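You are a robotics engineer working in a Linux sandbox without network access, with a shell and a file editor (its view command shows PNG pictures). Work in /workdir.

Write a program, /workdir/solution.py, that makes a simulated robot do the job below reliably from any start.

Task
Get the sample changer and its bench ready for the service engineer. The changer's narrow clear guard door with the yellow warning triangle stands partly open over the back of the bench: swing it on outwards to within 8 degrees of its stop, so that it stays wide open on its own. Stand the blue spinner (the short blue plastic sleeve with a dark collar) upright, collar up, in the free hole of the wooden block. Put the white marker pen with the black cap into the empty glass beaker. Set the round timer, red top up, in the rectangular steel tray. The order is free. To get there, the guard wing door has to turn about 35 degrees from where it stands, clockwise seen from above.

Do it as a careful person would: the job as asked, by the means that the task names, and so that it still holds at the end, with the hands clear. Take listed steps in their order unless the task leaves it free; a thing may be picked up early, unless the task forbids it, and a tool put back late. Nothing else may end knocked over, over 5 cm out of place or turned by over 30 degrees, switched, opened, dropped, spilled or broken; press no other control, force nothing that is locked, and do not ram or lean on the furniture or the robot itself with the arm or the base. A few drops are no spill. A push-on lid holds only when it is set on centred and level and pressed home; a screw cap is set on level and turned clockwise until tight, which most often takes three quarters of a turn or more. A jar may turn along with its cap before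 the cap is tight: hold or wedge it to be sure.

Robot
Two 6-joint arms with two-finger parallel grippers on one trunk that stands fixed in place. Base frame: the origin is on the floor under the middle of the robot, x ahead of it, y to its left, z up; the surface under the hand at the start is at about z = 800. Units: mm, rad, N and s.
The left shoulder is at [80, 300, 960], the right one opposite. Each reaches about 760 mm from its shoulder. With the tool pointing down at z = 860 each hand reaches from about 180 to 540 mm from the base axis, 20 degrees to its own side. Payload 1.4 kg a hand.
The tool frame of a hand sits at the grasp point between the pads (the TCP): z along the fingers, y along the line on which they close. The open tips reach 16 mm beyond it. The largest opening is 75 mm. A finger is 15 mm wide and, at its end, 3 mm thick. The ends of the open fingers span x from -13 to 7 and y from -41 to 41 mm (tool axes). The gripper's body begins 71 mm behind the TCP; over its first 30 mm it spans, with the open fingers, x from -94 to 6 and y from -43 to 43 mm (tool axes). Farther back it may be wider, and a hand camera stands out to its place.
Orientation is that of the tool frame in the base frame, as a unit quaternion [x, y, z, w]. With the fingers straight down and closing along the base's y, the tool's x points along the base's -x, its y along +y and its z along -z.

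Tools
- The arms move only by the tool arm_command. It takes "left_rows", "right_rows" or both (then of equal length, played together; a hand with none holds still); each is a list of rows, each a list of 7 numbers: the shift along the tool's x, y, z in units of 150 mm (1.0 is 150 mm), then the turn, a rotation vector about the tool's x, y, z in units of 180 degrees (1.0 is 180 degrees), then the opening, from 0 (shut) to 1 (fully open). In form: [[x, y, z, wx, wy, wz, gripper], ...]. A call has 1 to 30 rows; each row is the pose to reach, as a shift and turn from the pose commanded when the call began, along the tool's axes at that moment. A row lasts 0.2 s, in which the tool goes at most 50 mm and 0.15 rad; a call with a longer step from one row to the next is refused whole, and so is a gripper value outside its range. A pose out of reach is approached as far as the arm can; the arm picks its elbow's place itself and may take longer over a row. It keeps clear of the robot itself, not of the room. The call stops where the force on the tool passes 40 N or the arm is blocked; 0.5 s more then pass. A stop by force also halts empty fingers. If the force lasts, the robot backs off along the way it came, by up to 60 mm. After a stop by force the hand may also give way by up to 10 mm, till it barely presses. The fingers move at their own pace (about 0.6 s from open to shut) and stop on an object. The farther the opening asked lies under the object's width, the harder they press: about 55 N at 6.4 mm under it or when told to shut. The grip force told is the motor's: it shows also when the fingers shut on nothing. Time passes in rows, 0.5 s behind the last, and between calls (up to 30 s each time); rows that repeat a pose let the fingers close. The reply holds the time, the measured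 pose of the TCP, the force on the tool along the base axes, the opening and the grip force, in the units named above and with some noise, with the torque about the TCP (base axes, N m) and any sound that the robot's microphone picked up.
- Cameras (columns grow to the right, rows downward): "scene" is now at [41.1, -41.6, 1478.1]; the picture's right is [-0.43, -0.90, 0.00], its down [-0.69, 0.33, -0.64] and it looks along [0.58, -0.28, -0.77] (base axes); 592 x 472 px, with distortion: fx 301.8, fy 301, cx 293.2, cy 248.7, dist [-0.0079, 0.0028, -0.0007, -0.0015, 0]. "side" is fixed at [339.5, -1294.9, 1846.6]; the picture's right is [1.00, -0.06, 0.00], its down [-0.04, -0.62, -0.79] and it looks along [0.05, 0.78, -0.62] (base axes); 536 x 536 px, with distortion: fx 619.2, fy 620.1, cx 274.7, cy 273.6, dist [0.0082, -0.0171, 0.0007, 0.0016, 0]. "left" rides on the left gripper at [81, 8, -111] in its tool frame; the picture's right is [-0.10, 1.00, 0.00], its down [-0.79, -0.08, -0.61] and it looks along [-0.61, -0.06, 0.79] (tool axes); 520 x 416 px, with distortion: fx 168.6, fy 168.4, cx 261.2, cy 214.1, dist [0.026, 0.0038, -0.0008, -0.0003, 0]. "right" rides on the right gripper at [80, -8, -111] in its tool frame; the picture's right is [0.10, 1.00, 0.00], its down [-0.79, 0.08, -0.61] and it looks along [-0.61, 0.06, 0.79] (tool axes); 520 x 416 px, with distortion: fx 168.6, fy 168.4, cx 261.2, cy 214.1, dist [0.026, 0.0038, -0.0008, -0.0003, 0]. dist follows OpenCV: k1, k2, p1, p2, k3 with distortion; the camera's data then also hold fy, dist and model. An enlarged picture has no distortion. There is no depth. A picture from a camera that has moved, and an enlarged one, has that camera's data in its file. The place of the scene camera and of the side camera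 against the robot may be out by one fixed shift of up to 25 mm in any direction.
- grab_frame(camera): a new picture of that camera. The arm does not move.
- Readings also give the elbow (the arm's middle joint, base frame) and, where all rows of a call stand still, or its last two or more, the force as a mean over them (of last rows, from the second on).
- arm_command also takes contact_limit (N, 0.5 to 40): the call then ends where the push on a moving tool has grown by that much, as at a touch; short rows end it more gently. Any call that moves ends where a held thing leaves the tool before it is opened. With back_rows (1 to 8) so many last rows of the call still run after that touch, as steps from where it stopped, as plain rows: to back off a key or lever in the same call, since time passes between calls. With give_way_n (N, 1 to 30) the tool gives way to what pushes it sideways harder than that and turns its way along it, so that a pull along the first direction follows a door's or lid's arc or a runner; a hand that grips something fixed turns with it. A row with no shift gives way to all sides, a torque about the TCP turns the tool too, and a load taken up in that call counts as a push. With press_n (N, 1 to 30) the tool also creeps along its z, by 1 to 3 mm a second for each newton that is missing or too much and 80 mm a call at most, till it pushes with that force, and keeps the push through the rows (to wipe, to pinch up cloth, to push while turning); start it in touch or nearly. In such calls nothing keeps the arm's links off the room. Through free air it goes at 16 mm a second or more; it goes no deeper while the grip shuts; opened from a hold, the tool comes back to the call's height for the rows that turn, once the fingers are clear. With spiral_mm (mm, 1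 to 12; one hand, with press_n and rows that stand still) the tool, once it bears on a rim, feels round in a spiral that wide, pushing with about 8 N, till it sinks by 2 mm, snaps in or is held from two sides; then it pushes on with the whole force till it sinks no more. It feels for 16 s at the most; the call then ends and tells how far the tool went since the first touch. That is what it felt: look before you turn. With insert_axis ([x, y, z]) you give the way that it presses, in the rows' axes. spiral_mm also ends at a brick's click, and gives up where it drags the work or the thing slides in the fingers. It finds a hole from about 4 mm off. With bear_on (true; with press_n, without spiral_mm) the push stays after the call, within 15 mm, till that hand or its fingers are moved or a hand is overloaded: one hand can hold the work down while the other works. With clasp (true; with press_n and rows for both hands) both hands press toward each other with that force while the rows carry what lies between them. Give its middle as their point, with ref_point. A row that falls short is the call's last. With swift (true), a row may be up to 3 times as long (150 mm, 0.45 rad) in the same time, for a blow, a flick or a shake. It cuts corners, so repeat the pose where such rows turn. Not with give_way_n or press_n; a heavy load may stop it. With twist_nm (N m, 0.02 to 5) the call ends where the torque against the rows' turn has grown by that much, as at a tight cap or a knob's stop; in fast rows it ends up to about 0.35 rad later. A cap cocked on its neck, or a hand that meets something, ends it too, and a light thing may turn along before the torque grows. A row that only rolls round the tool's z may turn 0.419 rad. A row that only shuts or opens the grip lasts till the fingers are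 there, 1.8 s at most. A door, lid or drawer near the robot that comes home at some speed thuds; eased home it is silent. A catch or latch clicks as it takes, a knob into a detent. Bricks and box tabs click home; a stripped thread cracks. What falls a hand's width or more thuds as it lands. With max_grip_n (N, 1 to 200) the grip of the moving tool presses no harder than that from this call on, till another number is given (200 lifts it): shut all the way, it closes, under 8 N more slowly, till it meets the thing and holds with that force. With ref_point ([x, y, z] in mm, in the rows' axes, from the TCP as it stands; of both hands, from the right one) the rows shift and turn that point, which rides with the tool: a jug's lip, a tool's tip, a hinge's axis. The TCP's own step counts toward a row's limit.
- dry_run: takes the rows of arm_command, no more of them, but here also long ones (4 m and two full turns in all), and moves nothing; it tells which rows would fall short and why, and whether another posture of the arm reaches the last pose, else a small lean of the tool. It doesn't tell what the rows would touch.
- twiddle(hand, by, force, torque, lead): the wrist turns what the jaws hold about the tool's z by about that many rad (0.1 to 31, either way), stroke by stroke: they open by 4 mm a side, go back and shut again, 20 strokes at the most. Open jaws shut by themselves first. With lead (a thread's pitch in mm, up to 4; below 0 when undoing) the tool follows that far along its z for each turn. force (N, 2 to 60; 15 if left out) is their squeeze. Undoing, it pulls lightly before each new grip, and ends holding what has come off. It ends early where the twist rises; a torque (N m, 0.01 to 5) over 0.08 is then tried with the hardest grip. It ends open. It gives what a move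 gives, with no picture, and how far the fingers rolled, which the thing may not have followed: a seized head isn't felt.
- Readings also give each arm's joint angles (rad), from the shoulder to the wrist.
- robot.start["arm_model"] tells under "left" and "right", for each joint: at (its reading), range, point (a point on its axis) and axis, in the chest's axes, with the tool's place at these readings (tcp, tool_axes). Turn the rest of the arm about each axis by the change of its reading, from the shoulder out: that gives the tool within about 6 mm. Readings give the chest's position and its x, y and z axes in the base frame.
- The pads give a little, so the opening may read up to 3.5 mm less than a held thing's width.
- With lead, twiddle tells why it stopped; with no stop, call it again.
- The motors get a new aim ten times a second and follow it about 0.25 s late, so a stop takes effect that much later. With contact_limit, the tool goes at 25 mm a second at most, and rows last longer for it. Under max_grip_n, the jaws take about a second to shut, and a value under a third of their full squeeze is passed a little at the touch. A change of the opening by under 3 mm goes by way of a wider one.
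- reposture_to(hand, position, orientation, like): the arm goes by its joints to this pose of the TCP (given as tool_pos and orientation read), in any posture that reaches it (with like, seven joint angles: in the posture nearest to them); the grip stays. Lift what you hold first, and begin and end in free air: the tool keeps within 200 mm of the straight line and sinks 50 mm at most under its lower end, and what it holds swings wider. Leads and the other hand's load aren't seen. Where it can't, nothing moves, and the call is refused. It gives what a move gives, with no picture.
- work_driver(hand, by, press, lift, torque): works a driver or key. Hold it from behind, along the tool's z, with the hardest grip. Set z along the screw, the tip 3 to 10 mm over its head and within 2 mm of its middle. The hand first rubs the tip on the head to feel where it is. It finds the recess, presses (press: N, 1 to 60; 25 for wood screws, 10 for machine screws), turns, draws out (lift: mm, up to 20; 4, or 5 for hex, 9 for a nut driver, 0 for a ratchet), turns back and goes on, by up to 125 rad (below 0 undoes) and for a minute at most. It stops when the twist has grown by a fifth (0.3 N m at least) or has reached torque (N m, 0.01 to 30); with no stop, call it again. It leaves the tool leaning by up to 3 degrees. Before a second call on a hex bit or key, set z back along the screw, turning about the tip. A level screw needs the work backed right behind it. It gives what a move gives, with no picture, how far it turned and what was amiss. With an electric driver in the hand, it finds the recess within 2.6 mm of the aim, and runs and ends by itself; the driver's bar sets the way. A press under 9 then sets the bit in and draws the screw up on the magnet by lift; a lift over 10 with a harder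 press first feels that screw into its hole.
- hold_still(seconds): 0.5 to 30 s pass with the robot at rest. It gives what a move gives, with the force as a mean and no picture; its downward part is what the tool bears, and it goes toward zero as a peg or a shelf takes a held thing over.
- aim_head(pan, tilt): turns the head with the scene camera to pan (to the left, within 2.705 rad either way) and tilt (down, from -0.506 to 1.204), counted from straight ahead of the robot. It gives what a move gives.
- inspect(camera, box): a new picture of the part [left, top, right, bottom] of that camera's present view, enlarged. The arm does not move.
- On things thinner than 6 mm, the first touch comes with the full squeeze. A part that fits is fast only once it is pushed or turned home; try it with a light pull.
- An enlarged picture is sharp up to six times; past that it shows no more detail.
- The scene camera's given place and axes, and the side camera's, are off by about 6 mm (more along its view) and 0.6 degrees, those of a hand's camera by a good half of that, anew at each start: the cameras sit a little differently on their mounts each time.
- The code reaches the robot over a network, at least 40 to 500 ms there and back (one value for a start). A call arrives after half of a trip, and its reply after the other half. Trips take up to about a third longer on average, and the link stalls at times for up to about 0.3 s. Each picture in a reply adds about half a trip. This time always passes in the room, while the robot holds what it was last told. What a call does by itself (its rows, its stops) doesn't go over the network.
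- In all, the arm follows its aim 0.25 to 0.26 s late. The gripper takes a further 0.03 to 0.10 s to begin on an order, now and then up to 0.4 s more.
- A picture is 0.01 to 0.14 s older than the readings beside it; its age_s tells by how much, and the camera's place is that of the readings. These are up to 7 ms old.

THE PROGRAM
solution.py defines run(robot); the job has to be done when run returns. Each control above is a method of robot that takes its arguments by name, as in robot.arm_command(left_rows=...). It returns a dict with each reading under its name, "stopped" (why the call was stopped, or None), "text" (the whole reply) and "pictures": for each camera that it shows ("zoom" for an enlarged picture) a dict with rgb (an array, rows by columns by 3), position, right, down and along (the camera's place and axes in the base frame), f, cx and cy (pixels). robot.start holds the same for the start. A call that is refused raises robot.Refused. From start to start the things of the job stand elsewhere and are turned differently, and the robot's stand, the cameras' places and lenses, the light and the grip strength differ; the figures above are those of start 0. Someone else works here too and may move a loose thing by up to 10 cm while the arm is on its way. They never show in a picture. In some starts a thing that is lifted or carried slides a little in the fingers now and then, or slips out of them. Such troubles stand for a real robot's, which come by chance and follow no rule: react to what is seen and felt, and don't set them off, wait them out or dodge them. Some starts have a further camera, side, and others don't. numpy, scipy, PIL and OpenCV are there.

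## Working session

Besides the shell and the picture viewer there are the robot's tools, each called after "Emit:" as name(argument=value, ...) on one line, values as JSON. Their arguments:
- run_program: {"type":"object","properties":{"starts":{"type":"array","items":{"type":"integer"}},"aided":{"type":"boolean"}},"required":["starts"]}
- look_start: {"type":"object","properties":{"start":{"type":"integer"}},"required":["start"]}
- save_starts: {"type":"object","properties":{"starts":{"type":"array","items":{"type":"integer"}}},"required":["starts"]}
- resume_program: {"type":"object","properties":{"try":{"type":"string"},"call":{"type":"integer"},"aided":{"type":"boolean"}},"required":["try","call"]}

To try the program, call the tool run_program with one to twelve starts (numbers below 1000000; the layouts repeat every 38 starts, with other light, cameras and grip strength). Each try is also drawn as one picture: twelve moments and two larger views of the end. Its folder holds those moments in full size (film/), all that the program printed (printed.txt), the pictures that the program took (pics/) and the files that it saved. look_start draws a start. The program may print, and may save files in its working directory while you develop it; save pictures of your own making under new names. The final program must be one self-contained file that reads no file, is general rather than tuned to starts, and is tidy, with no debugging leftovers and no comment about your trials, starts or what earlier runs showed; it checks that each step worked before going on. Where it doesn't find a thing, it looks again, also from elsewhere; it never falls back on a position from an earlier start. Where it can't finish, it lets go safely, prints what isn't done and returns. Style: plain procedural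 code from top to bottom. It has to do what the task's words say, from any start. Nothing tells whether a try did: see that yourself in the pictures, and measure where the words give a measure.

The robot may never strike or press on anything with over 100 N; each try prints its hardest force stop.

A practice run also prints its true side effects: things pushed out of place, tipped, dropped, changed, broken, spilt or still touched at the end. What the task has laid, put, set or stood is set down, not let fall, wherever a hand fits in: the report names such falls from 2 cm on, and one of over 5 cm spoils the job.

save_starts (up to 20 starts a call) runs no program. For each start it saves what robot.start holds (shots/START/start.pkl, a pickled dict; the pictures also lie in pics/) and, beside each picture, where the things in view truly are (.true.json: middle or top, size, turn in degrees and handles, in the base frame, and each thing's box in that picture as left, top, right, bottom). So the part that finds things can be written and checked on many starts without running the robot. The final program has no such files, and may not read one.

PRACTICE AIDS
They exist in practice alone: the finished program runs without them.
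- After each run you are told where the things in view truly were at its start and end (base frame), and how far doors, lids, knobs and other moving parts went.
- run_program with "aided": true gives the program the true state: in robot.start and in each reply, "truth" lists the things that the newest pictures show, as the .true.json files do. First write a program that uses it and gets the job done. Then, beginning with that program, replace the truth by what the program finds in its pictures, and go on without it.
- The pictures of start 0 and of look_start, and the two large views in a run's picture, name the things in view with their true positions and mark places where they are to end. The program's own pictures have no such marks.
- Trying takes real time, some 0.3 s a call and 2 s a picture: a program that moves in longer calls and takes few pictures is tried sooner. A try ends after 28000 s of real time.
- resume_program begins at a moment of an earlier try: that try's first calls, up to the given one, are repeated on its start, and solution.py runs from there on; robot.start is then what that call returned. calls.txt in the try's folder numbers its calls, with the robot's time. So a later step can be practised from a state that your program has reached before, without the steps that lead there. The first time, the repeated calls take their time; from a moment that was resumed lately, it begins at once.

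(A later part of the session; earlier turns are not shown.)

Emit:
run_program(starts=[16,29,1], aided=true)

```text
start 16: the program ran to its end; ended at 347 s after 313 calls; force stops 0; side effects: none; picture: runs/021_start16/film.png
truly, at the start (base frame, mm): guard wing door middle [761.0, -8.0, 1194.0], turned to 65.0 degrees (shut 0.0, open 100.0); spare spinner middle [313.0, 51.0, 811.0], turned -90.0 degrees; free spinner block hole top [520.0, -40.0, 806.0], turned -90.0 degrees; marker pen middle [270.0, 170.0, 809.0], turned -90.0 degrees; lab beaker middle [363.0, 212.0, 847.0], turned 180.0 degrees; kitchen timer middle [300.0, -72.0, 817.0], turned -54.0 degrees; parts tray middle [382.0, -361.0, 812.0], turned -85.0 degrees; empty white-capped tube middle [505.0, 298.0, 895.0], turned -90.0 degrees; filled yellow-capped tube middle [505.0, 330.0, 895.0], turned -90.0 degrees; empty blue-capped tube middle [505.0, 266.0, 895.0], turned -90.0 degrees; tube rack middle [505.0, 330.0, 835.0], turned -90.0 degrees; filled green-capped tube middle [505.0, 362.0, 895.0], turned -90.0 degrees; vial cap middle [535.0, -286.0, 861.0], turned -90.0 degrees; filled blue-capped tube middle [505.0, 394.0, 895.0], turned -90.0 degrees; vial cap middle [535.0, -332.0, 861.0], turned -90.0 degrees; tube cap middle [505.0, 298.0, 982.0], turned -90.0 degrees
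truly, at the end (base frame, mm): guard wing door middle [709.0, 43.0, 1194.0], turned to 100.0 degrees (shut 0.0, open 100.0); spare spinner middle [519.0, -39.0, 843.0], turned 118.0 degrees; free spinner block hole top [520.0, -40.0, 806.0], turned -90.0 degrees; marker pen middle [371.0, 212.0, 868.0], turned 23.0 degrees; lab beaker middle [366.0, 211.0, 847.0], turned -180.0 degrees; kitchen timer middle [377.0, -363.0, 821.0], turned 3.0 degrees; parts tray middle [382.0, -361.0, 812.0], turned -85.0 degrees; dial middle [377.0, -363.0, 852.0], turned to 0.0 degrees (shut 0.0, open 355.0)
truly, parts that move: guard wing door turns from 0 (shut) to 100 (open) degrees: 65 at the start, 65 to 100 on the way, 100 at the end; dial turns from 0 (shut) to 355 (open) degrees: 0 at the start, 0 to 0 on the way, 0 at the end; top bench drawer slides from 0 (shut) to 380 (open) mm: 0 at the start, 0 to 0 on the way, 0 at the end; rubber mixer cup slides from 0 (shut) to 4 (open) mm: -0 at the start, -0 to -0 on the way, -0 at the end; mixer switch turns from -12 (shut) to 12 (open) degrees: -12 at the start, -12 to -12 on the way, -12 at the end
timer: it is not where it was seen
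All done.

start 29: the program ran to its end; ended at 403 s after 323 calls; force stops 0; side effects: none; picture: runs/021_start29/film.png
truly, at the start (base frame, mm): guard wing door middle [811.0, -158.0, 1194.0], turned to 65.0 degrees (shut 0.0, open 100.0); spare spinner middle [363.0, -99.0, 811.0], turned -90.0 degrees; free spinner block hole top [570.0, -190.0, 806.0], turned -90.0 degrees; marker pen middle [320.0, 20.0, 809.0], turned -90.0 degrees; lab beaker middle [419.0, 124.0, 847.0], turned -136.0 degrees; kitchen timer middle [403.0, -219.0, 817.0], turned -12.0 degrees; parts tray middle [336.0, -424.0, 812.0], turned -54.0 degrees; dial middle [403.0, -219.0, 848.0], turned to 0.0 degrees (shut 0.0, open 355.0); filled red-capped tube middle [555.0, 276.0, 895.0], turned -90.0 degrees; filled blue-capped tube middle [555.0, 244.0, 895.0], turned -90.0 degrees; filled green-capped tube middle [555.0, 212.0, 895.0], turned -90.0 degrees; depth gauge middle [580.0, -310.0, 865.0], turned -90.0 degrees; tube cap middle [555.0, 276.0, 982.0], turned -90.0 degrees; tube cap middle [555.0, 244.0, 982.0], turned -90.0 degrees; filled yellow-capped tube middle [555.0, 180.0, 895.0], turned -90.0 degrees; tube rack middle [555.0, 180.0, 835.0], turned -90.0 degrees
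truly, at the end (base frame, mm): guard wing door middle [759.0, -107.0, 1194.0], turned to 100.0 degrees (shut 0.0, open 100.0); spare spinner middle [574.0, -190.0, 843.0], turned 127.0 degrees; free spinner block hole top [574.0, -189.0, 806.0], turned -89.0 degrees; marker pen middle [432.0, 131.0, 870.0], turned 38.0 degrees; lab beaker middle [421.0, 124.0, 847.0], turned -136.0 degrees; kitchen timer middle [336.0, -428.0, 821.0], turned 83.0 degrees; parts tray middle [336.0, -424.0, 812.0], turned -54.0 degrees; dial middle [336.0, -428.0, 852.0], turned to 0.2 degrees (shut 0.0, open 355.0)
truly, parts that move: guard wing door turns from 0 (shut) to 100 (open) degrees: 65 at the start, 65 to 100 on the way, 100 at the end; dial turns from 0 (shut) to 355 (open) degrees: 0 at the start, 0 to 0.2 on the way, 0.2 at the end; top bench drawer slides from 0 (shut) to 380 (open) mm: 0 at the start, 0 to 0 on the way, 0 at the end
tip failed the arm fell short
timer: the arm fell short
All done.

start 1: the program ran to its end; ended at 382 s after 358 calls; force stops 0; side effects: none; picture: runs/021_start1/film.png
truly, at the start (base frame, mm): guard wing door middle [811.0, -108.0, 1194.0], turned to 65.0 degrees (shut 0.0, open 100.0); spare spinner middle [363.0, -49.0, 811.0], turned -90.0 degrees; free spinner block hole top [570.0, -140.0, 806.0], turned -90.0 degrees; marker pen middle [320.0, 70.0, 809.0], turned -90.0 degrees; lab beaker middle [436.0, 35.0, 847.0], turned -103.0 degrees; kitchen timer middle [286.0, -157.0, 817.0], turned -62.0 degrees; parts tray middle [350.0, -435.0, 812.0], turned 31.0 degrees; filled blue-capped tube middle [555.0, 294.0, 895.0], turned -90.0 degrees; filled red-capped tube middle [555.0, 326.0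, 895.0], turned -90.0 degrees; filled green-capped tube middle [555.0, 262.0, 895.0], turned -90.0 degrees; filled yellow-capped tube middle [555.0, 230.0, 895.0], turned -90.0 degrees; tube rack middle [555.0, 230.0, 835.0], turned -90.0 degrees; tube cap middle [555.0, 294.0, 982.0], turned -90.0 degrees; dial middle [286.0, -157.0, 848.0], turned to 0.0 degrees (shut 0.0, open 355.0); tube cap middle [555.0, 326.0, 982.0], turned -90.0 degrees; empty white-capped tube middle [555.0, 198.0, 895.0], turned -90.0 degrees
truly, at the end (base frame, mm): guard wing door middle [759.0, -57.0, 1194.0], turned to 100.0 degrees (shut 0.0, open 100.0); spare spinner middle [363.0, -49.0, 811.0], turned -90.0 degrees; free spinner block hole top [570.0, -140.0, 806.0], turned -90.0 degrees; marker pen middle [441.0, 29.0, 868.0], turned -21.0 degrees; lab beaker middle [436.0, 35.0, 847.0], turned -103.0 degrees; kitchen timer middle [351.0, -425.0, 821.0], turned -124.0 degrees; parts tray middle [350.0, -435.0, 812.0], turned 31.0 degrees; dial middle [351.0, -425.0, 852.0], turned to 0.2 degrees (shut 0.0, open 355.0)
truly, parts that move: guard wing door turns from 0 (shut) to 100 (open) degrees: 65 at the start, 65 to 100 on the way, 100 at the end; dial turns from 0 (shut) to 355 (open) degrees: 0 at the start, 0 to 0.8 on the way, 0.2 at the end; top bench drawer slides from 0 (shut) to 380 (open) mm: 0 at the start, 0 to 0 on the way, 0 at the end; mixer switch turns from -12 (shut) to 12 (open) degrees: -12 at the start, -12 to -12 on the way, -12 at the end; rubber mixer cup slides from 0 (shut) to 4 (open) mm: -0 at the start, -0 to -0 on the way, -0 at the end
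tipped timer: it slipped from the fingers
pen: it slipped from the fingers
Not done: spinner
```

```bash
cd /workdir && ls && ls runs | tail -20 && cat L && cat S && cat runs/021_start1/log.txt | head -150
```

```text
L
S
beak.pkl
build.py
core.py
debug.py
e1.py
e10.py
e2.py
e3.py
e4.py
e5.py
e6.py
e7.py
e8.py
e9.py
ed.py
hooks.py
kin.py
layouts.pkl
lib.py
mont.py
pics
runs
shots
show.py
solution.py
src
src_v20
start0
t1.py
t10.py
t11.py
t12.py
t13.py
t14.py
t15.py
t16.py
t17.py
t18.py
t19.py
t2.py
t20.py
t21.py
t22.py
t23.py
t24.py
t25.py
t26.py
t27.py
t28.py
t29.py
t3.py
t30.py
t31.py
t32.py
t33.py
t34.py
t35.py
t36.py
t37.py
t38.py
t39.py
t4.py
t40.py
t5.py
t6.py
t7.py
t8.py
t9.py
tab.py
tab2.py
v
vis0.py
018_start31
019_start15
019_start20
019_start25
019_start28
019_start32
019_start34
019_start4
019_start8
020_start1
020_start11
020_start16
020_start22
020_start29
020_start3
020_start37
020_start5
021_start1
021_start16
021_start29
#!/bin/bash
# L RUN START [pattern] : compact log
f=$(ls -d /workdir/runs/$(printf %03d $1)_start$2)/log.txt
if [ -z "$3" ]; then grep -v "^    #" $f | grep -v "way room" | cut -c1-210; else sed -n "$3p" $f | cut -c1-210; fi
#!/bin/bash
# S RUN [START] : key lines
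for d in $(ls -d /workdir/runs/$(printf %03d $1)_start${2:-*}); do echo "== $d"; grep -E "^!!|plan|confirm|depth|foot|door .*\} [0-9]" $d/log.txt | sed -E 's/ x \[[^]]*\] z \[[^]]*\] s [0-9.]*//; s/\] +\[[^]]*\] /] /' | cut -c1-110; done
[0 0] mount left [ 3.6 -2.  -0.2] 0.62
[0 0] mount right [-1.8 -3.5  1.6] 0.63
    #2 mv l n5 to [398.  299.6 989.7] err [-0.7  0.  -4.1] rot 0.3 F [-2.7 -0.7 -1.7] open 75.0  
    #3 mv l n6 to [ 319.5  298.7 1084.1] err [-1.3  0.7  4. ] rot 0.3 F [ 3.9 -1.7  4.2] open 75.0  
    #4 mv l n19 to [  26.6  557.4 1084.1] err [ 1.8  0.1 -3.8] rot 0.4 F [-0.4 -2.  -3.9] open 75.0  
    #6 mv r n5 to [ 396.3 -303.   989.3] err [-1.5  0.2 -4.7] rot 0.7 F [-2.5 -0.5 -3.7] open 75.0  
    #7 mv r n7 to [ 319.5 -301.2 1084.1] err [ 1.3 -0.2  4.4] rot 0.6 F [ 3.7 -0.1  4.4] open 75.0  
    #8 mv r n19 to [  26.6 -557.4 1084.1] err [ 0.9  3.5 -3.7] rot 0.4 F [ 2.3  2.6 -5.4] open 75.0  
[11 17] row {p [571.6 -62.6 800. ] x [ -0.2 -57.3   0. ] z [-0.   0.  57.3] s 0.84}
[19 17] seen timer {p [ 286.3 -167.5  800. ] x [57.3 -1.9  0. ] z [-0.   0.  57.3] s 0.98} err [  0.3 -10.5]
[19 17] seen tray {p [ 349.6 -444.6  800. ] x [49.2 29.4  0. ] z [ 0.   0.  57.3] s 0.89} err [-0.4 -9.6]
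[19 17] seen spinner {p [400.2 -61.5 808. ] x [ -5.1   0.1 -57.1] z [-57.    1.5   5.2] s 0.78} err [  0.3 -11.6]
[19 17] seen pen {p [316.1 126.1 809. ] x [ -0.   -0.  -57.3] z [  3.4 -57.2   0. ] s 0.47} err [ -0.  -10.8]
[19 17] seen beaker {p [435.8  21.2 800. ] x [57.3  0.9  0. ] z [-0.   0.  57.3] s 0.80} err [ -0.2 -13.8]
[19 17] TIP ((0.80 2.09) (0.23 5.24))
    #20 mv r n4 to [  26.9 -554.4 1079.9] err [ 0.  -0.1  0.2] rot 0.0 F [ 1.6  1.9 -2.9] open 75.0 {'max_grip_n': 200} 
[20 22] way room 28 lift 0 0
    #22 mv r n22 to [ 286.3 -167.5  912. ] err [-0.7 -2.   1.2] rot 0.5 F [ 1.3 -0.2  1.2] open 75.0  
[23 27] far timer {p [ 279.2 -161.2  802. ] x [57.2  1.3 -2.8] z [ 2.8  1.  57.2] s 1.00} shift [-4.5  7.3  0. ]
    #24 mv r n2 to [ 281.8 -160.3  894. ] err [ 0.3 -1.3  1.2] rot 0.3 F [-0.1 -0.7  2.2] open 75.0  
[25 28] near timer {p [ 280.1 -160.9  802.8] x [57.2  2.4 -3.2] z [ 3.1  1.3 57.2] s 1.00} [1.1 0.5 0.8]
    #26 mv r n1 to [ 283.  -159.7  886.8] err [ 0.2  0.1 -0.1] rot 0.3 F [ 1.6 -0.2  1.8] open 75.0  
[27 29] near timer {p [ 280.7 -160.7  802.6] x [57.1  4.2 -3.2] z [ 3.1  1.3 57.2] s 1.00} [ 0.6  0.2 -0.2]
    #28 mv r n7 to [ 283.6 -159.5  824.6] err [-0.3  0.5  0.2] rot 0.3 F [ 0.6 -0.1  2.3] open 75.0  
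[28 31] grasp timer [ 283.3 -159.   824.8] truth (286.00 -157.00 817.00)
    #29 mv r n4 to [ 283.3 -159.   824.8] err [ 0.4 -0.4  0.3] rot 0.2 F [-0.9  0.3  2.5] open 61.8  
    #30 mv r n3 to [ 283.7 -159.4  865.1] err [-4.8 -4.1 -9.4] rot 1.8 F [ 0.1  0.1 -5.3] open 61.2  
    #31 mv r n1 to [ 283.7 -159.4  865.1] err [-0.8  0.6  0. ] rot 0.3 F [ 1.2 -0.4 -3.9] open 61.2  
[32 34] in hand timer [-16.7  -0.  -25.8] -32.26 -> [-14.4   0.5 -28.7] [-30.5   0.5] (0.60 0.60)
    #33 mv r n14 to [ 282.9 -158.8  875.1] err [ 3.7 -1.1  0.2] rot 2.0 F [-6.4  1.5 -1. ] open 61.2  
    #34 mv r n1 to [ 286.6 -159.9  795.3] err [ 1.3  3.9 46. ] rot 2.2 F [-0.1 -0.2  3.3] open 61.2 press 
    #35 mv r n4 to [ 287.9 -156.   841.3] err [-0.1  0.   0.2] rot 0.2 F [ 0.4  0.2 -1. ] open 75.0 {'max_grip_n': 200} 
    #36 mv r n6 to [ 309.2 -196.2  914.6] err [ -2.8   2.7 -10.3] rot 0.8 F [ 0.3  0.7 -1.5] open 75.0  
    #37 mv r n1 to [ 309.2 -196.2  914.6] err [ 0.2 -0.   0.3] rot 0.2 F [-0.2  1.2 -2. ] open 75.0  
[37 49] way room 28 lift 0 0
    #39 mv r n21 to [  26.6 -557.4 1084.1] err [ 2.  -1.6 -4.4] rot 1.5 F [ 0.4 -1.1  0.3] open 75.0  
[40 54] seen tray {p [ 347.1 -437.3  800. ] x [49.2 29.4  0. ] z [ 0.   0.  57.3] s 0.88} err [-2.9 -2.3]
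[57 61] seen timer None err None
[61 61] seen tipped timer {p [ 284.2 -158.9  831. ] x [ -0.    0.  -57.3] z [ 28.8 -49.6  -0. ] s 0.60} err [  7.3 -24.5]
[62 61] seen block {p [567.  -55.3 800. ] x [ -0.2 -57.3   0. ] z [-0.   0.  57.3] s 0.84} err None
[64 61] seen spinner {p [395.8 -54.3 808. ] x [ -5.1   0.1 -57.1] z [-57.    1.5   5.2] s 0.80} err [-4.1 -4.3]
[65 61] seen beaker {p [431.2  28.4 800. ] x [57.3  0.3  0. ] z [-0.   0.  57.3] s 0.82} err [-4.8 -6.6]
[67 61] seen pen {p [318.3 133.5 809. ] x [  0.   -0.  -57.3] z [ -0.3 -57.3   0. ] s 0.79} err [-2.1 -3.5]
[67 61] plan (1.15 tipped timer right 0.00 0.65 None)
    #68 mv r n4 to [  28.3 -559.1 1080.1] err [0.2 0.  0.1] rot 0.0 F [ 1.  -0.4 -1.8] open 75.0 {'max_grip_n': 200} 
[68 64] way room 28 lift 0 0
    #70 mv r n21 to [ 294.3 -176.2  921. ] err [-1.6 -4.5 -2.6] rot 1.3 F [-4.6 -0.7  0.6] open 75.0  
[71 69] far tipped timer {p [ 286.7 -154.1  830.7] x [ -0.5   0.6 -57.3] z [ 28.5 -49.7  -0.8] s 0.65} shift [ 2.4  4.8 -0. ]
    #72 mv r n2 to [ 296.7 -171.4  900.4] err [-0.4 -0.2  1.1] rot 0.1 F [ 0.5 -0.6  2.5] open 75.0  
[73 70] near tipped timer {p [ 288.  -154.3  831.6] x [ -0.6   0.7 -57.3] z [ 28.5 -49.7  -0.9] s 0.65} [ 1.3 -0.2  0.8]
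    #74 mv r n1 to [ 297.9 -171.6  893.2] err [-0.1  0.2 -0.3] rot 0.3 F [-0.9  0.1  2. ] open 75.0  
[75 71] near tipped timer {p [ 288.2 -154.4  833.1] x [ -0.6   0.9 -57.3] z [ 28.5 -49.7  -1.1] s 0.62} [ 0.2 -0.2  1.5]
    #76 mv r n7 to [ 298.1 -171.8  832.7] err [0.3 0.2 0.4] rot 0.3 F [-1.9  0.4  2.7] open 75.0  
[76 73] grasp tipped timer [ 298.4 -171.6  833.1] truth (297.00 -169.00 831.00)
    #77 mv r n4 to [ 298.4 -171.6  833.1] err [0.  0.4 0.2] rot 0.4 F [-0.2 -0.2  1.1] open 60.7  
    #78 mv r n3 to [ 298.4 -171.2  873.3] err [-2.4 -0.7 -9.5] rot 0.6 F [-0.6  1.  -4.8] open 60.7  
    #79 mv r n1 to [ 298.4 -171.2  873.3] err [-0.3  0.  -1.2] rot 0.4 F [ 1.3 -1.  -4.8] open 60.7  
[80 77] in hand tipped timer [-0.2 -0.   0.3] -54.02 -> [-5.9  0.1  3.2] [-55.6  -0.1] (0.62 0.62)
[80 77] placing 1.10 -60.00 0 39.74
[81 77] way room 26 lift 0 80
    #83 mv r n16 to [ 342.5 -420.6  953.9] err [ -5.1 127.8 -67.1] rot 39.0 F [0.5 0.2 0.2] open 0.0  stopped in row 10 (right hand): the held thing left the tool; the commanded pose is now the measured one
        ['stopped in row 10 (right hand): the held thing left the tool; the commanded pose is now the measured one']
!! tipped timer: it slipped from the fingers
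    #84 mv r n4 to [ 337.4 -292.8  886.8] err [0.1 0.5 0. ] rot 0.0 F [-1.4 -0.1  0.6] open 75.0 {'max_grip_n': 200} 
    #85 mv r n3 to [ 337.5 -292.3  931.8] err [-0.2  0.1 -3.9] rot 0.8 F [ 0.6 -0.2 -0.9] open 75.0  
[85 83] way room 28 lift 0 0
    #87 mv r n17 to [  26.6 -557.4 1084.1] err [ 1.8 -2.1 -3.5] rot 1.0 F [-2.1 -2.6  0.9] open 75.0  
[88 87] seen tray {p [ 349.5 -432.5  800. ] x [49.2 29.4  0. ] z [ 0.   0.  57.3] s 0.87} err [-0.5  2.5]
[105 94] seen timer None err None
[109 94] seen tipped timer {p [ 370.2 -225.2  831. ] x [ -0.    0.  -57.3] z [ 32.8 -47.   -0. ] s 0.62} err [ 12.1 -19. ]
[110 94] seen block {p [569.3 -50.5 800. ] x [ -0.2 -57.3   0. ] z [-0.   0.  57.3] s 0.84} err None
[112 94] seen spinner {p [398.3 -49.4 808. ] x [ -5.1   0.1 -57.1] z [-57.    1.5   5.2] s 0.78} err [-1.6  0.6]
[113 94] seen beaker {p [433.7  33.3 800. ] x [57.3  1.   0. ] z [-0.   0.  57.3] s 0.81} err [-2.3 -1.7]
[115 94] seen pen {p [320.8 138.5 809. ] x [  0.   -0.  -57.3] z [ -0.3 -57.3   0. ] s 0.78} err [0.4 1.5]
[115 94] plan (0.64 tipped timer right 0.00 0.00 {p [ 314.3 -172.3  831. ] x [ -0.    0.  -57.3] z [ 14.8 -55.4  -0. ] s 0.62})
    #116 mv r n4 to [  27.5 -559.5 1081. ] err [-0.3 -0.1  0.4] rot 0.2 F [ 0.5 -0.2 -2.2] open 75.0 {'max_grip_n': 200} 
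[116 98] way room 28 lift 0 0
    #118 mv r n21 to [ 381.6 -241.6  921. ] err [0.5 0.6 3.8] rot 0.6 F [ 0.6 -1.7  1.5] open 75.0  
[119 102] far tipped timer {p [ 368.5 -229.1  826.3] x [ -1.    1.1 -57.3] z [ 35.2 -45.2  -1.5] s 0.60} shift [-0.8 -3.2 -0. ]
    #120 mv r n2 to [ 380.8 -244.9  895.8] err [0.6 1.2 1.1] rot 0.5 F [-2.2 -0.2  1.4] open 75.0  
[121 104] near tipped timer {p [ 368.8 -228.5  829.9] x [ -1.7   1.8 -57.2] z [ 35.3 -45.1  -2.4] s 0.52} [0.3 0.6 3.2]
    #122 mv r n1 to [ 381.1 -244.2  891. ] err [-1.3 -0.8 -1.1] rot 0.5 F [-3.5  0.6  0. ] open 75.0  
[123 104] near tipped timer {p [ 367.9 -227.   832.9] x [ -2.3   2.6 -57.2] z [ 35.1 -45.1  -3.5] s 0.57} [-1.   1.5  2.6]
    #124 mv r n6 to [ 380.1 -242.8  831.7] err [ 0.2 -1.   0.4] rot 0.5 F [ 0.3 -0.7  2.2] open 75.0  
[124 106] grasp tipped timer [ 380.3 -243.8  832.1] truth (381.00 -239.00 831.00)
    #125 mv r n4 to [ 380.3 -243.8  832.1] err [ 0.7  0.1 -0.1] rot 0.3 F [1.6 0.4 2.3] open 60.9  
    #126 mv r n3 to [ 381.  -243.7  872. ] err [ -5.9  -0.2 -10.9] rot 1.5 F [ 1.9  0.1 -3.9] open 60.9  
    #127 mv r n1 to [ 381.  -243.7  872. ] err [-1.  -0.5 -0.8] rot 0.4 F [ 6.   1.2 -3.6] open 60.9  
[128 110] in hand tipped timer [0.9 0.  0.4] -86.54 -> [0.9 0.  0.4] [-86.5  -0. ] (0.00 0.00)
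[128 110] way room 28 lift 0 0
    #130 mv r n5 to [ 318.6 -194.9  871. ] err [ 2.9 -0.8  3.5] rot 0.5 F [ 6.7  0.9 -1.8] open 60.9  
    #131 mv r n1 to [ 318.6 -194.9  871. ] err [1.  0.1 1.5] rot 0.2 F [ 2.6  0.  -0.7] open 60.9  
    #132 mv r n1 to [ 319.6 -194.8  792.5] err [ 1.3  0.8 39.2] rot 0.8 F [ 0.2 -1.4  5.4] open 60.9 press 
    #133 mv r n4 to [ 320.9 -194.   831.7] err [-0.1 -0.3  0.2] rot 0.2 F [-0.2 -1.4  0.1] open 75.0 {'max_grip_n': 200} 
    #134 mv r n4 to [ 320.8 -194.3  881.9] err [-2.1 -0.5 -8.8] rot 0.6 F [-2.3 -0.8 -2. ] open 75.0  
[134 122] way room 27 lift 50 0
    #136 mv r n2 to [ 318.7 -194.8  923.1] err [ 0.   0.7 -0.3] rot 0.2 F [-0.9 -0.7 -2.9] open 75.0  
    #137 mv r n20 to [  26.6 -557.4 1084.1] err [ 0.3 -0.9 -5.6] rot 1.1 F [ 0.4  2.  -5.2] open 75.0  
[138 128] seen tray {p [ 348.6 -435.8  800. ] x [49.2 29.4  0. ] z [ 0.   0.  57.3] s 0.87} err [-1.4 -0.8]
[155 135] seen timer None err None
[159 135] seen tipped timer {p [ 307.2 -177.6  831. ] x [ -0.    0.  -57.3] z [ 13.3 -55.7  -0. ] s 0.65} err [  2.5 -25.5]
[160 135] seen block {p [568.6 -53.7 800. ] x [ -0.2 -57.3   0. ] z [-0.   0.  57.3] s 0.84} err None
[162 135] seen spinner {p [397.4 -52.7 808. ] x [ -5.1   0.1 -57.1] z [-57.    1.5   5.2] s 0.80} err [-2.5 -2.7]
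[163 135] seen beaker {p [432.8  30.  800. ] x [57.3  1.   0. ] z [-0.   0.  57.3] s 0.80} err [-3.2 -5. ]
[165 135] seen pen {p [319.9 135.2 809. ] x [  0.   -0.  -57.3] z [ -0.3 -57.3   0. ] s 0.80} err [-0.4 -1.8]
[165 135] plan (0.95 tipped timer right 0.00 0.65 None)
    #166 mv r n4 to [  26.8 -558.4 1079. ] err [-0.2  0.2  0.1] rot 0.0 F [-0.2 -0.9 -0.9] open 75.0 {'max_grip_n': 200} 
[166 138] way room 28 lift 0 0
    #168 mv r n21 to [ 311.8 -197.   921. ] err [-0.7 -0.3  2.3] rot 1.1 F [-2.7 -1.   1.1] open 75.0  
[169 143] far tipped timer {p [ 308.2 -173.5  828.7] x [ -0.    0.5 -57.3] z [ 13.3 -55.7  -0.5] s 0.82} shift [ 1.   4.1 -0. ]
    #170 mv r n2 to [ 312.9 -193.   898.5] err [0.3 0.1 0.5] rot 0.2 F [-0.3 -1.2  1.6] open 75.0  
[171 144] near tipped timer {p [ 309.2 -174.   829.8] x [  0.1   0.5 -57.3] z [ 13.4 -55.7  -0.4] s 0.70} [ 1.  -0.5  1.2]
    #172 mv r n1 to [ 313.9 -193.5  891.7] err [-0.4  0.1  0.4] rot 0.3 F [-0.2 -0.8  1.4] open 75.0  
[173 145] near tipped timer {p [ 309.3 -174.2  830.4] x [  0.1   0.4 -57.3] z [ 13.4 -55.7  -0.4] s 0.68} [ 0.1 -0.2  0.6]
    #174 mv r n7 to [ 314.  -193.7  830.3] err [-0.4  0.8 -0.5] rot 0.2 F [-2.7 -0.1  1.9] open 75.0  
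[174 147] grasp tipped timer [ 313.6 -192.9  829.8] truth (314.00 -191.00 831.00)
    #175 mv r n4 to [ 313.6 -192.9  829.8] err [0.4 0.3 0.2] rot 0.3 F [-0.1  0.9  3.1] open 60.5  
    #176 mv r n3 to [ 314.  -192.6  870. ] err [-3.3 -0.7 -7.9] rot 1.0 F [ 1.8 -0.8 -4.9] open 60.5  
[177 151] in hand tipped timer [-0.4  0.  -0.9] -53.08 -> [-7.1  0.5  3.7] [-55.1   0.3] (0.70 0.70)
[177 151] placing 1.04 -60.00 0 39.74
[178 151] way room 26 lift 25 80
    #180 mv r n1 to [ 310.7 -193.3  887.1] err [-0.6  0.4  0.2] rot 0.3 F [ 1.9 -1.2 -3.6] open 60.5  
    #181 mv r n17 to [ 341.8 -419.   953.5] err [-3.2  4.8 -3. ] rot 2.3 F [ 2.   0.1 -1.7] open 60.5  
    #182 mv r n4 to [ 341.8 -419.   873.5] err [ 3.6 -1.5  5.4] rot 1.0 F [-0.6  0.6  1.1] open 60.5  
    #183 mv r n1 to [ 345.4 -420.5  798.9] err [ 8.2 -4.5 25.2] rot 2.1 F [-0.6  1.3  3.4] open 60.5 press 
    #184 mv r n4 to [ 353.6 -425.   824.1] err [-1.6  0.  -2.5] rot 0.2 F [0.1 0.5 2.7] open 74.6 {'max_grip_n': 200} 
    #185 mv r n5 to [ 338.2 -403.   886.6] err [-3.6 -0.5 -6.3] rot 1.3 F [ 0.2 -0.6 -2.5] open 74.6  
[185 167] way room 28 lift 25 0
    #187 mv r n1 to [ 334.6 -403.5  905.3] err [0.1 0.1 0.8] rot 0.1 F [-3.4 -1.  -2.6] open 74.6  
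    #188 mv r n15 to [  26.6 -557.4 1084.1] err [ 0.2  0.2 -2.1] rot 0.6 F [ 0.  -0.4 -0.9] open 74.6  
[189 171] seen tray {p [ 347.7 -431.7  800. ] x [49.2 29.4  0. ] z [ 0.   0.  57.3] s 0.83} err [-2.3  3.3]
[193 171] seen timer {p [ 349.9 -426.5  800. ] x [57.3  0.2  0. ] z [-0.   0.  57.3] s 1.00} err [-1.1 -1.5]
[194 171] seen block {p [569.6 -49.7 800. ] x [ -0.2 -57.3   0. ] z [-0.   0.  57.3] s 0.84} err None
[196 171] seen spinner {p [398.4 -48.6 808. ] x [ -5.1   0.1 -57.1] z [-57.    1.5   5.2] s 0.80} err [-1.4  1.4]
[197 171] seen beaker {p [433.9  34.  800. ] x [57.3  1.   0. ] z [-0.   0.  57.3] s 0.80} err [-2.1 -1. ]
[199 171] seen pen {p [321.  139.3 809. ] x [  0.   -0.  -57.3] z [ -0.3 -57.3   0. ] s 0.78} err [0.6 2.3]
[199 171] plan (0.64 pen right 3.14 -0.30 {p [396.  161.3 809. ] x [  0.   -0.  -57.3] z [-37.1 -43.7   0. ] s 0.78})
    #200 mv r n4 to [  26.8 -557.2 1082. ] err [-0.5  0.3  0.3] rot 0.2 F [ 0.4 -1.2  0.7] open 74.6 {'max_grip_n': 200} 
[200 175] way room 28 lift 0 25
    #202 mv r n25 to [ 429.8 -282.5  997.7] err [-2.8  0.1  1.4] rot 0.6 F [-2.8  0.1 -0.5] open 74.6  
    #203 mv r n12 to [320.4  21.3 934. ] err [-2.6 -2.5  1.8] rot 0.5 F [ 1.2 -1.1  0.9] open 74.6  
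    #204 mv r n1 to [320.4  21.3 909. ] err [2.1 3.7 3.3] rot 0.8 F [0.9 1.6 2.4] open 74.6  
[205 184] far pen {p [322.2 132.8 807. ] x [  0.   -0.1 -57.3] z [  1.2 -57.3   0.1] s 0.92} shift [ 4.2 -6.5 -0. ]
    #206 mv r n4 to [324.6  14.8 857.2] err [-0.5  0.4  0.1] rot 0.3 F [2.  2.2 1.5] open 37.6  
[207 186] near pen {p [322.1 134.3 806.8] x [  0.   -0.5 -57.3] z [  1.2 -57.3   0.5] s 0.92} [-0.1  1.6  0.6]
    #208 mv r n1 to [324.5  16.4 849.8] err [-0.4 -1.3 -1. ] rot 0.4 F [-2.9 -1.8  0.9] open 37.6  
[209 187] near pen {p [322.4 134.3 806.7] x [  0.   -0.5 -57.3] z [  1.1 -57.3   0.5] s 0.92} [ 0.3 -0.  -0. ]
    #210 mv r n4 to [324.8  16.3 817.7] err [1.1 0.9 1.7] rot 0.2 F [-0.8  0.7  1. ] open 37.6  
[210 188] grasp pen [325.9  17.2 819.4] truth (320.00 70.00 809.00)
    #211 mv r n4 to [325.9  17.2 819.4] err [ 0.3  0.4 -1.2] rot 0.3 F [0.9 1.3 1.6] open 18.9  
```

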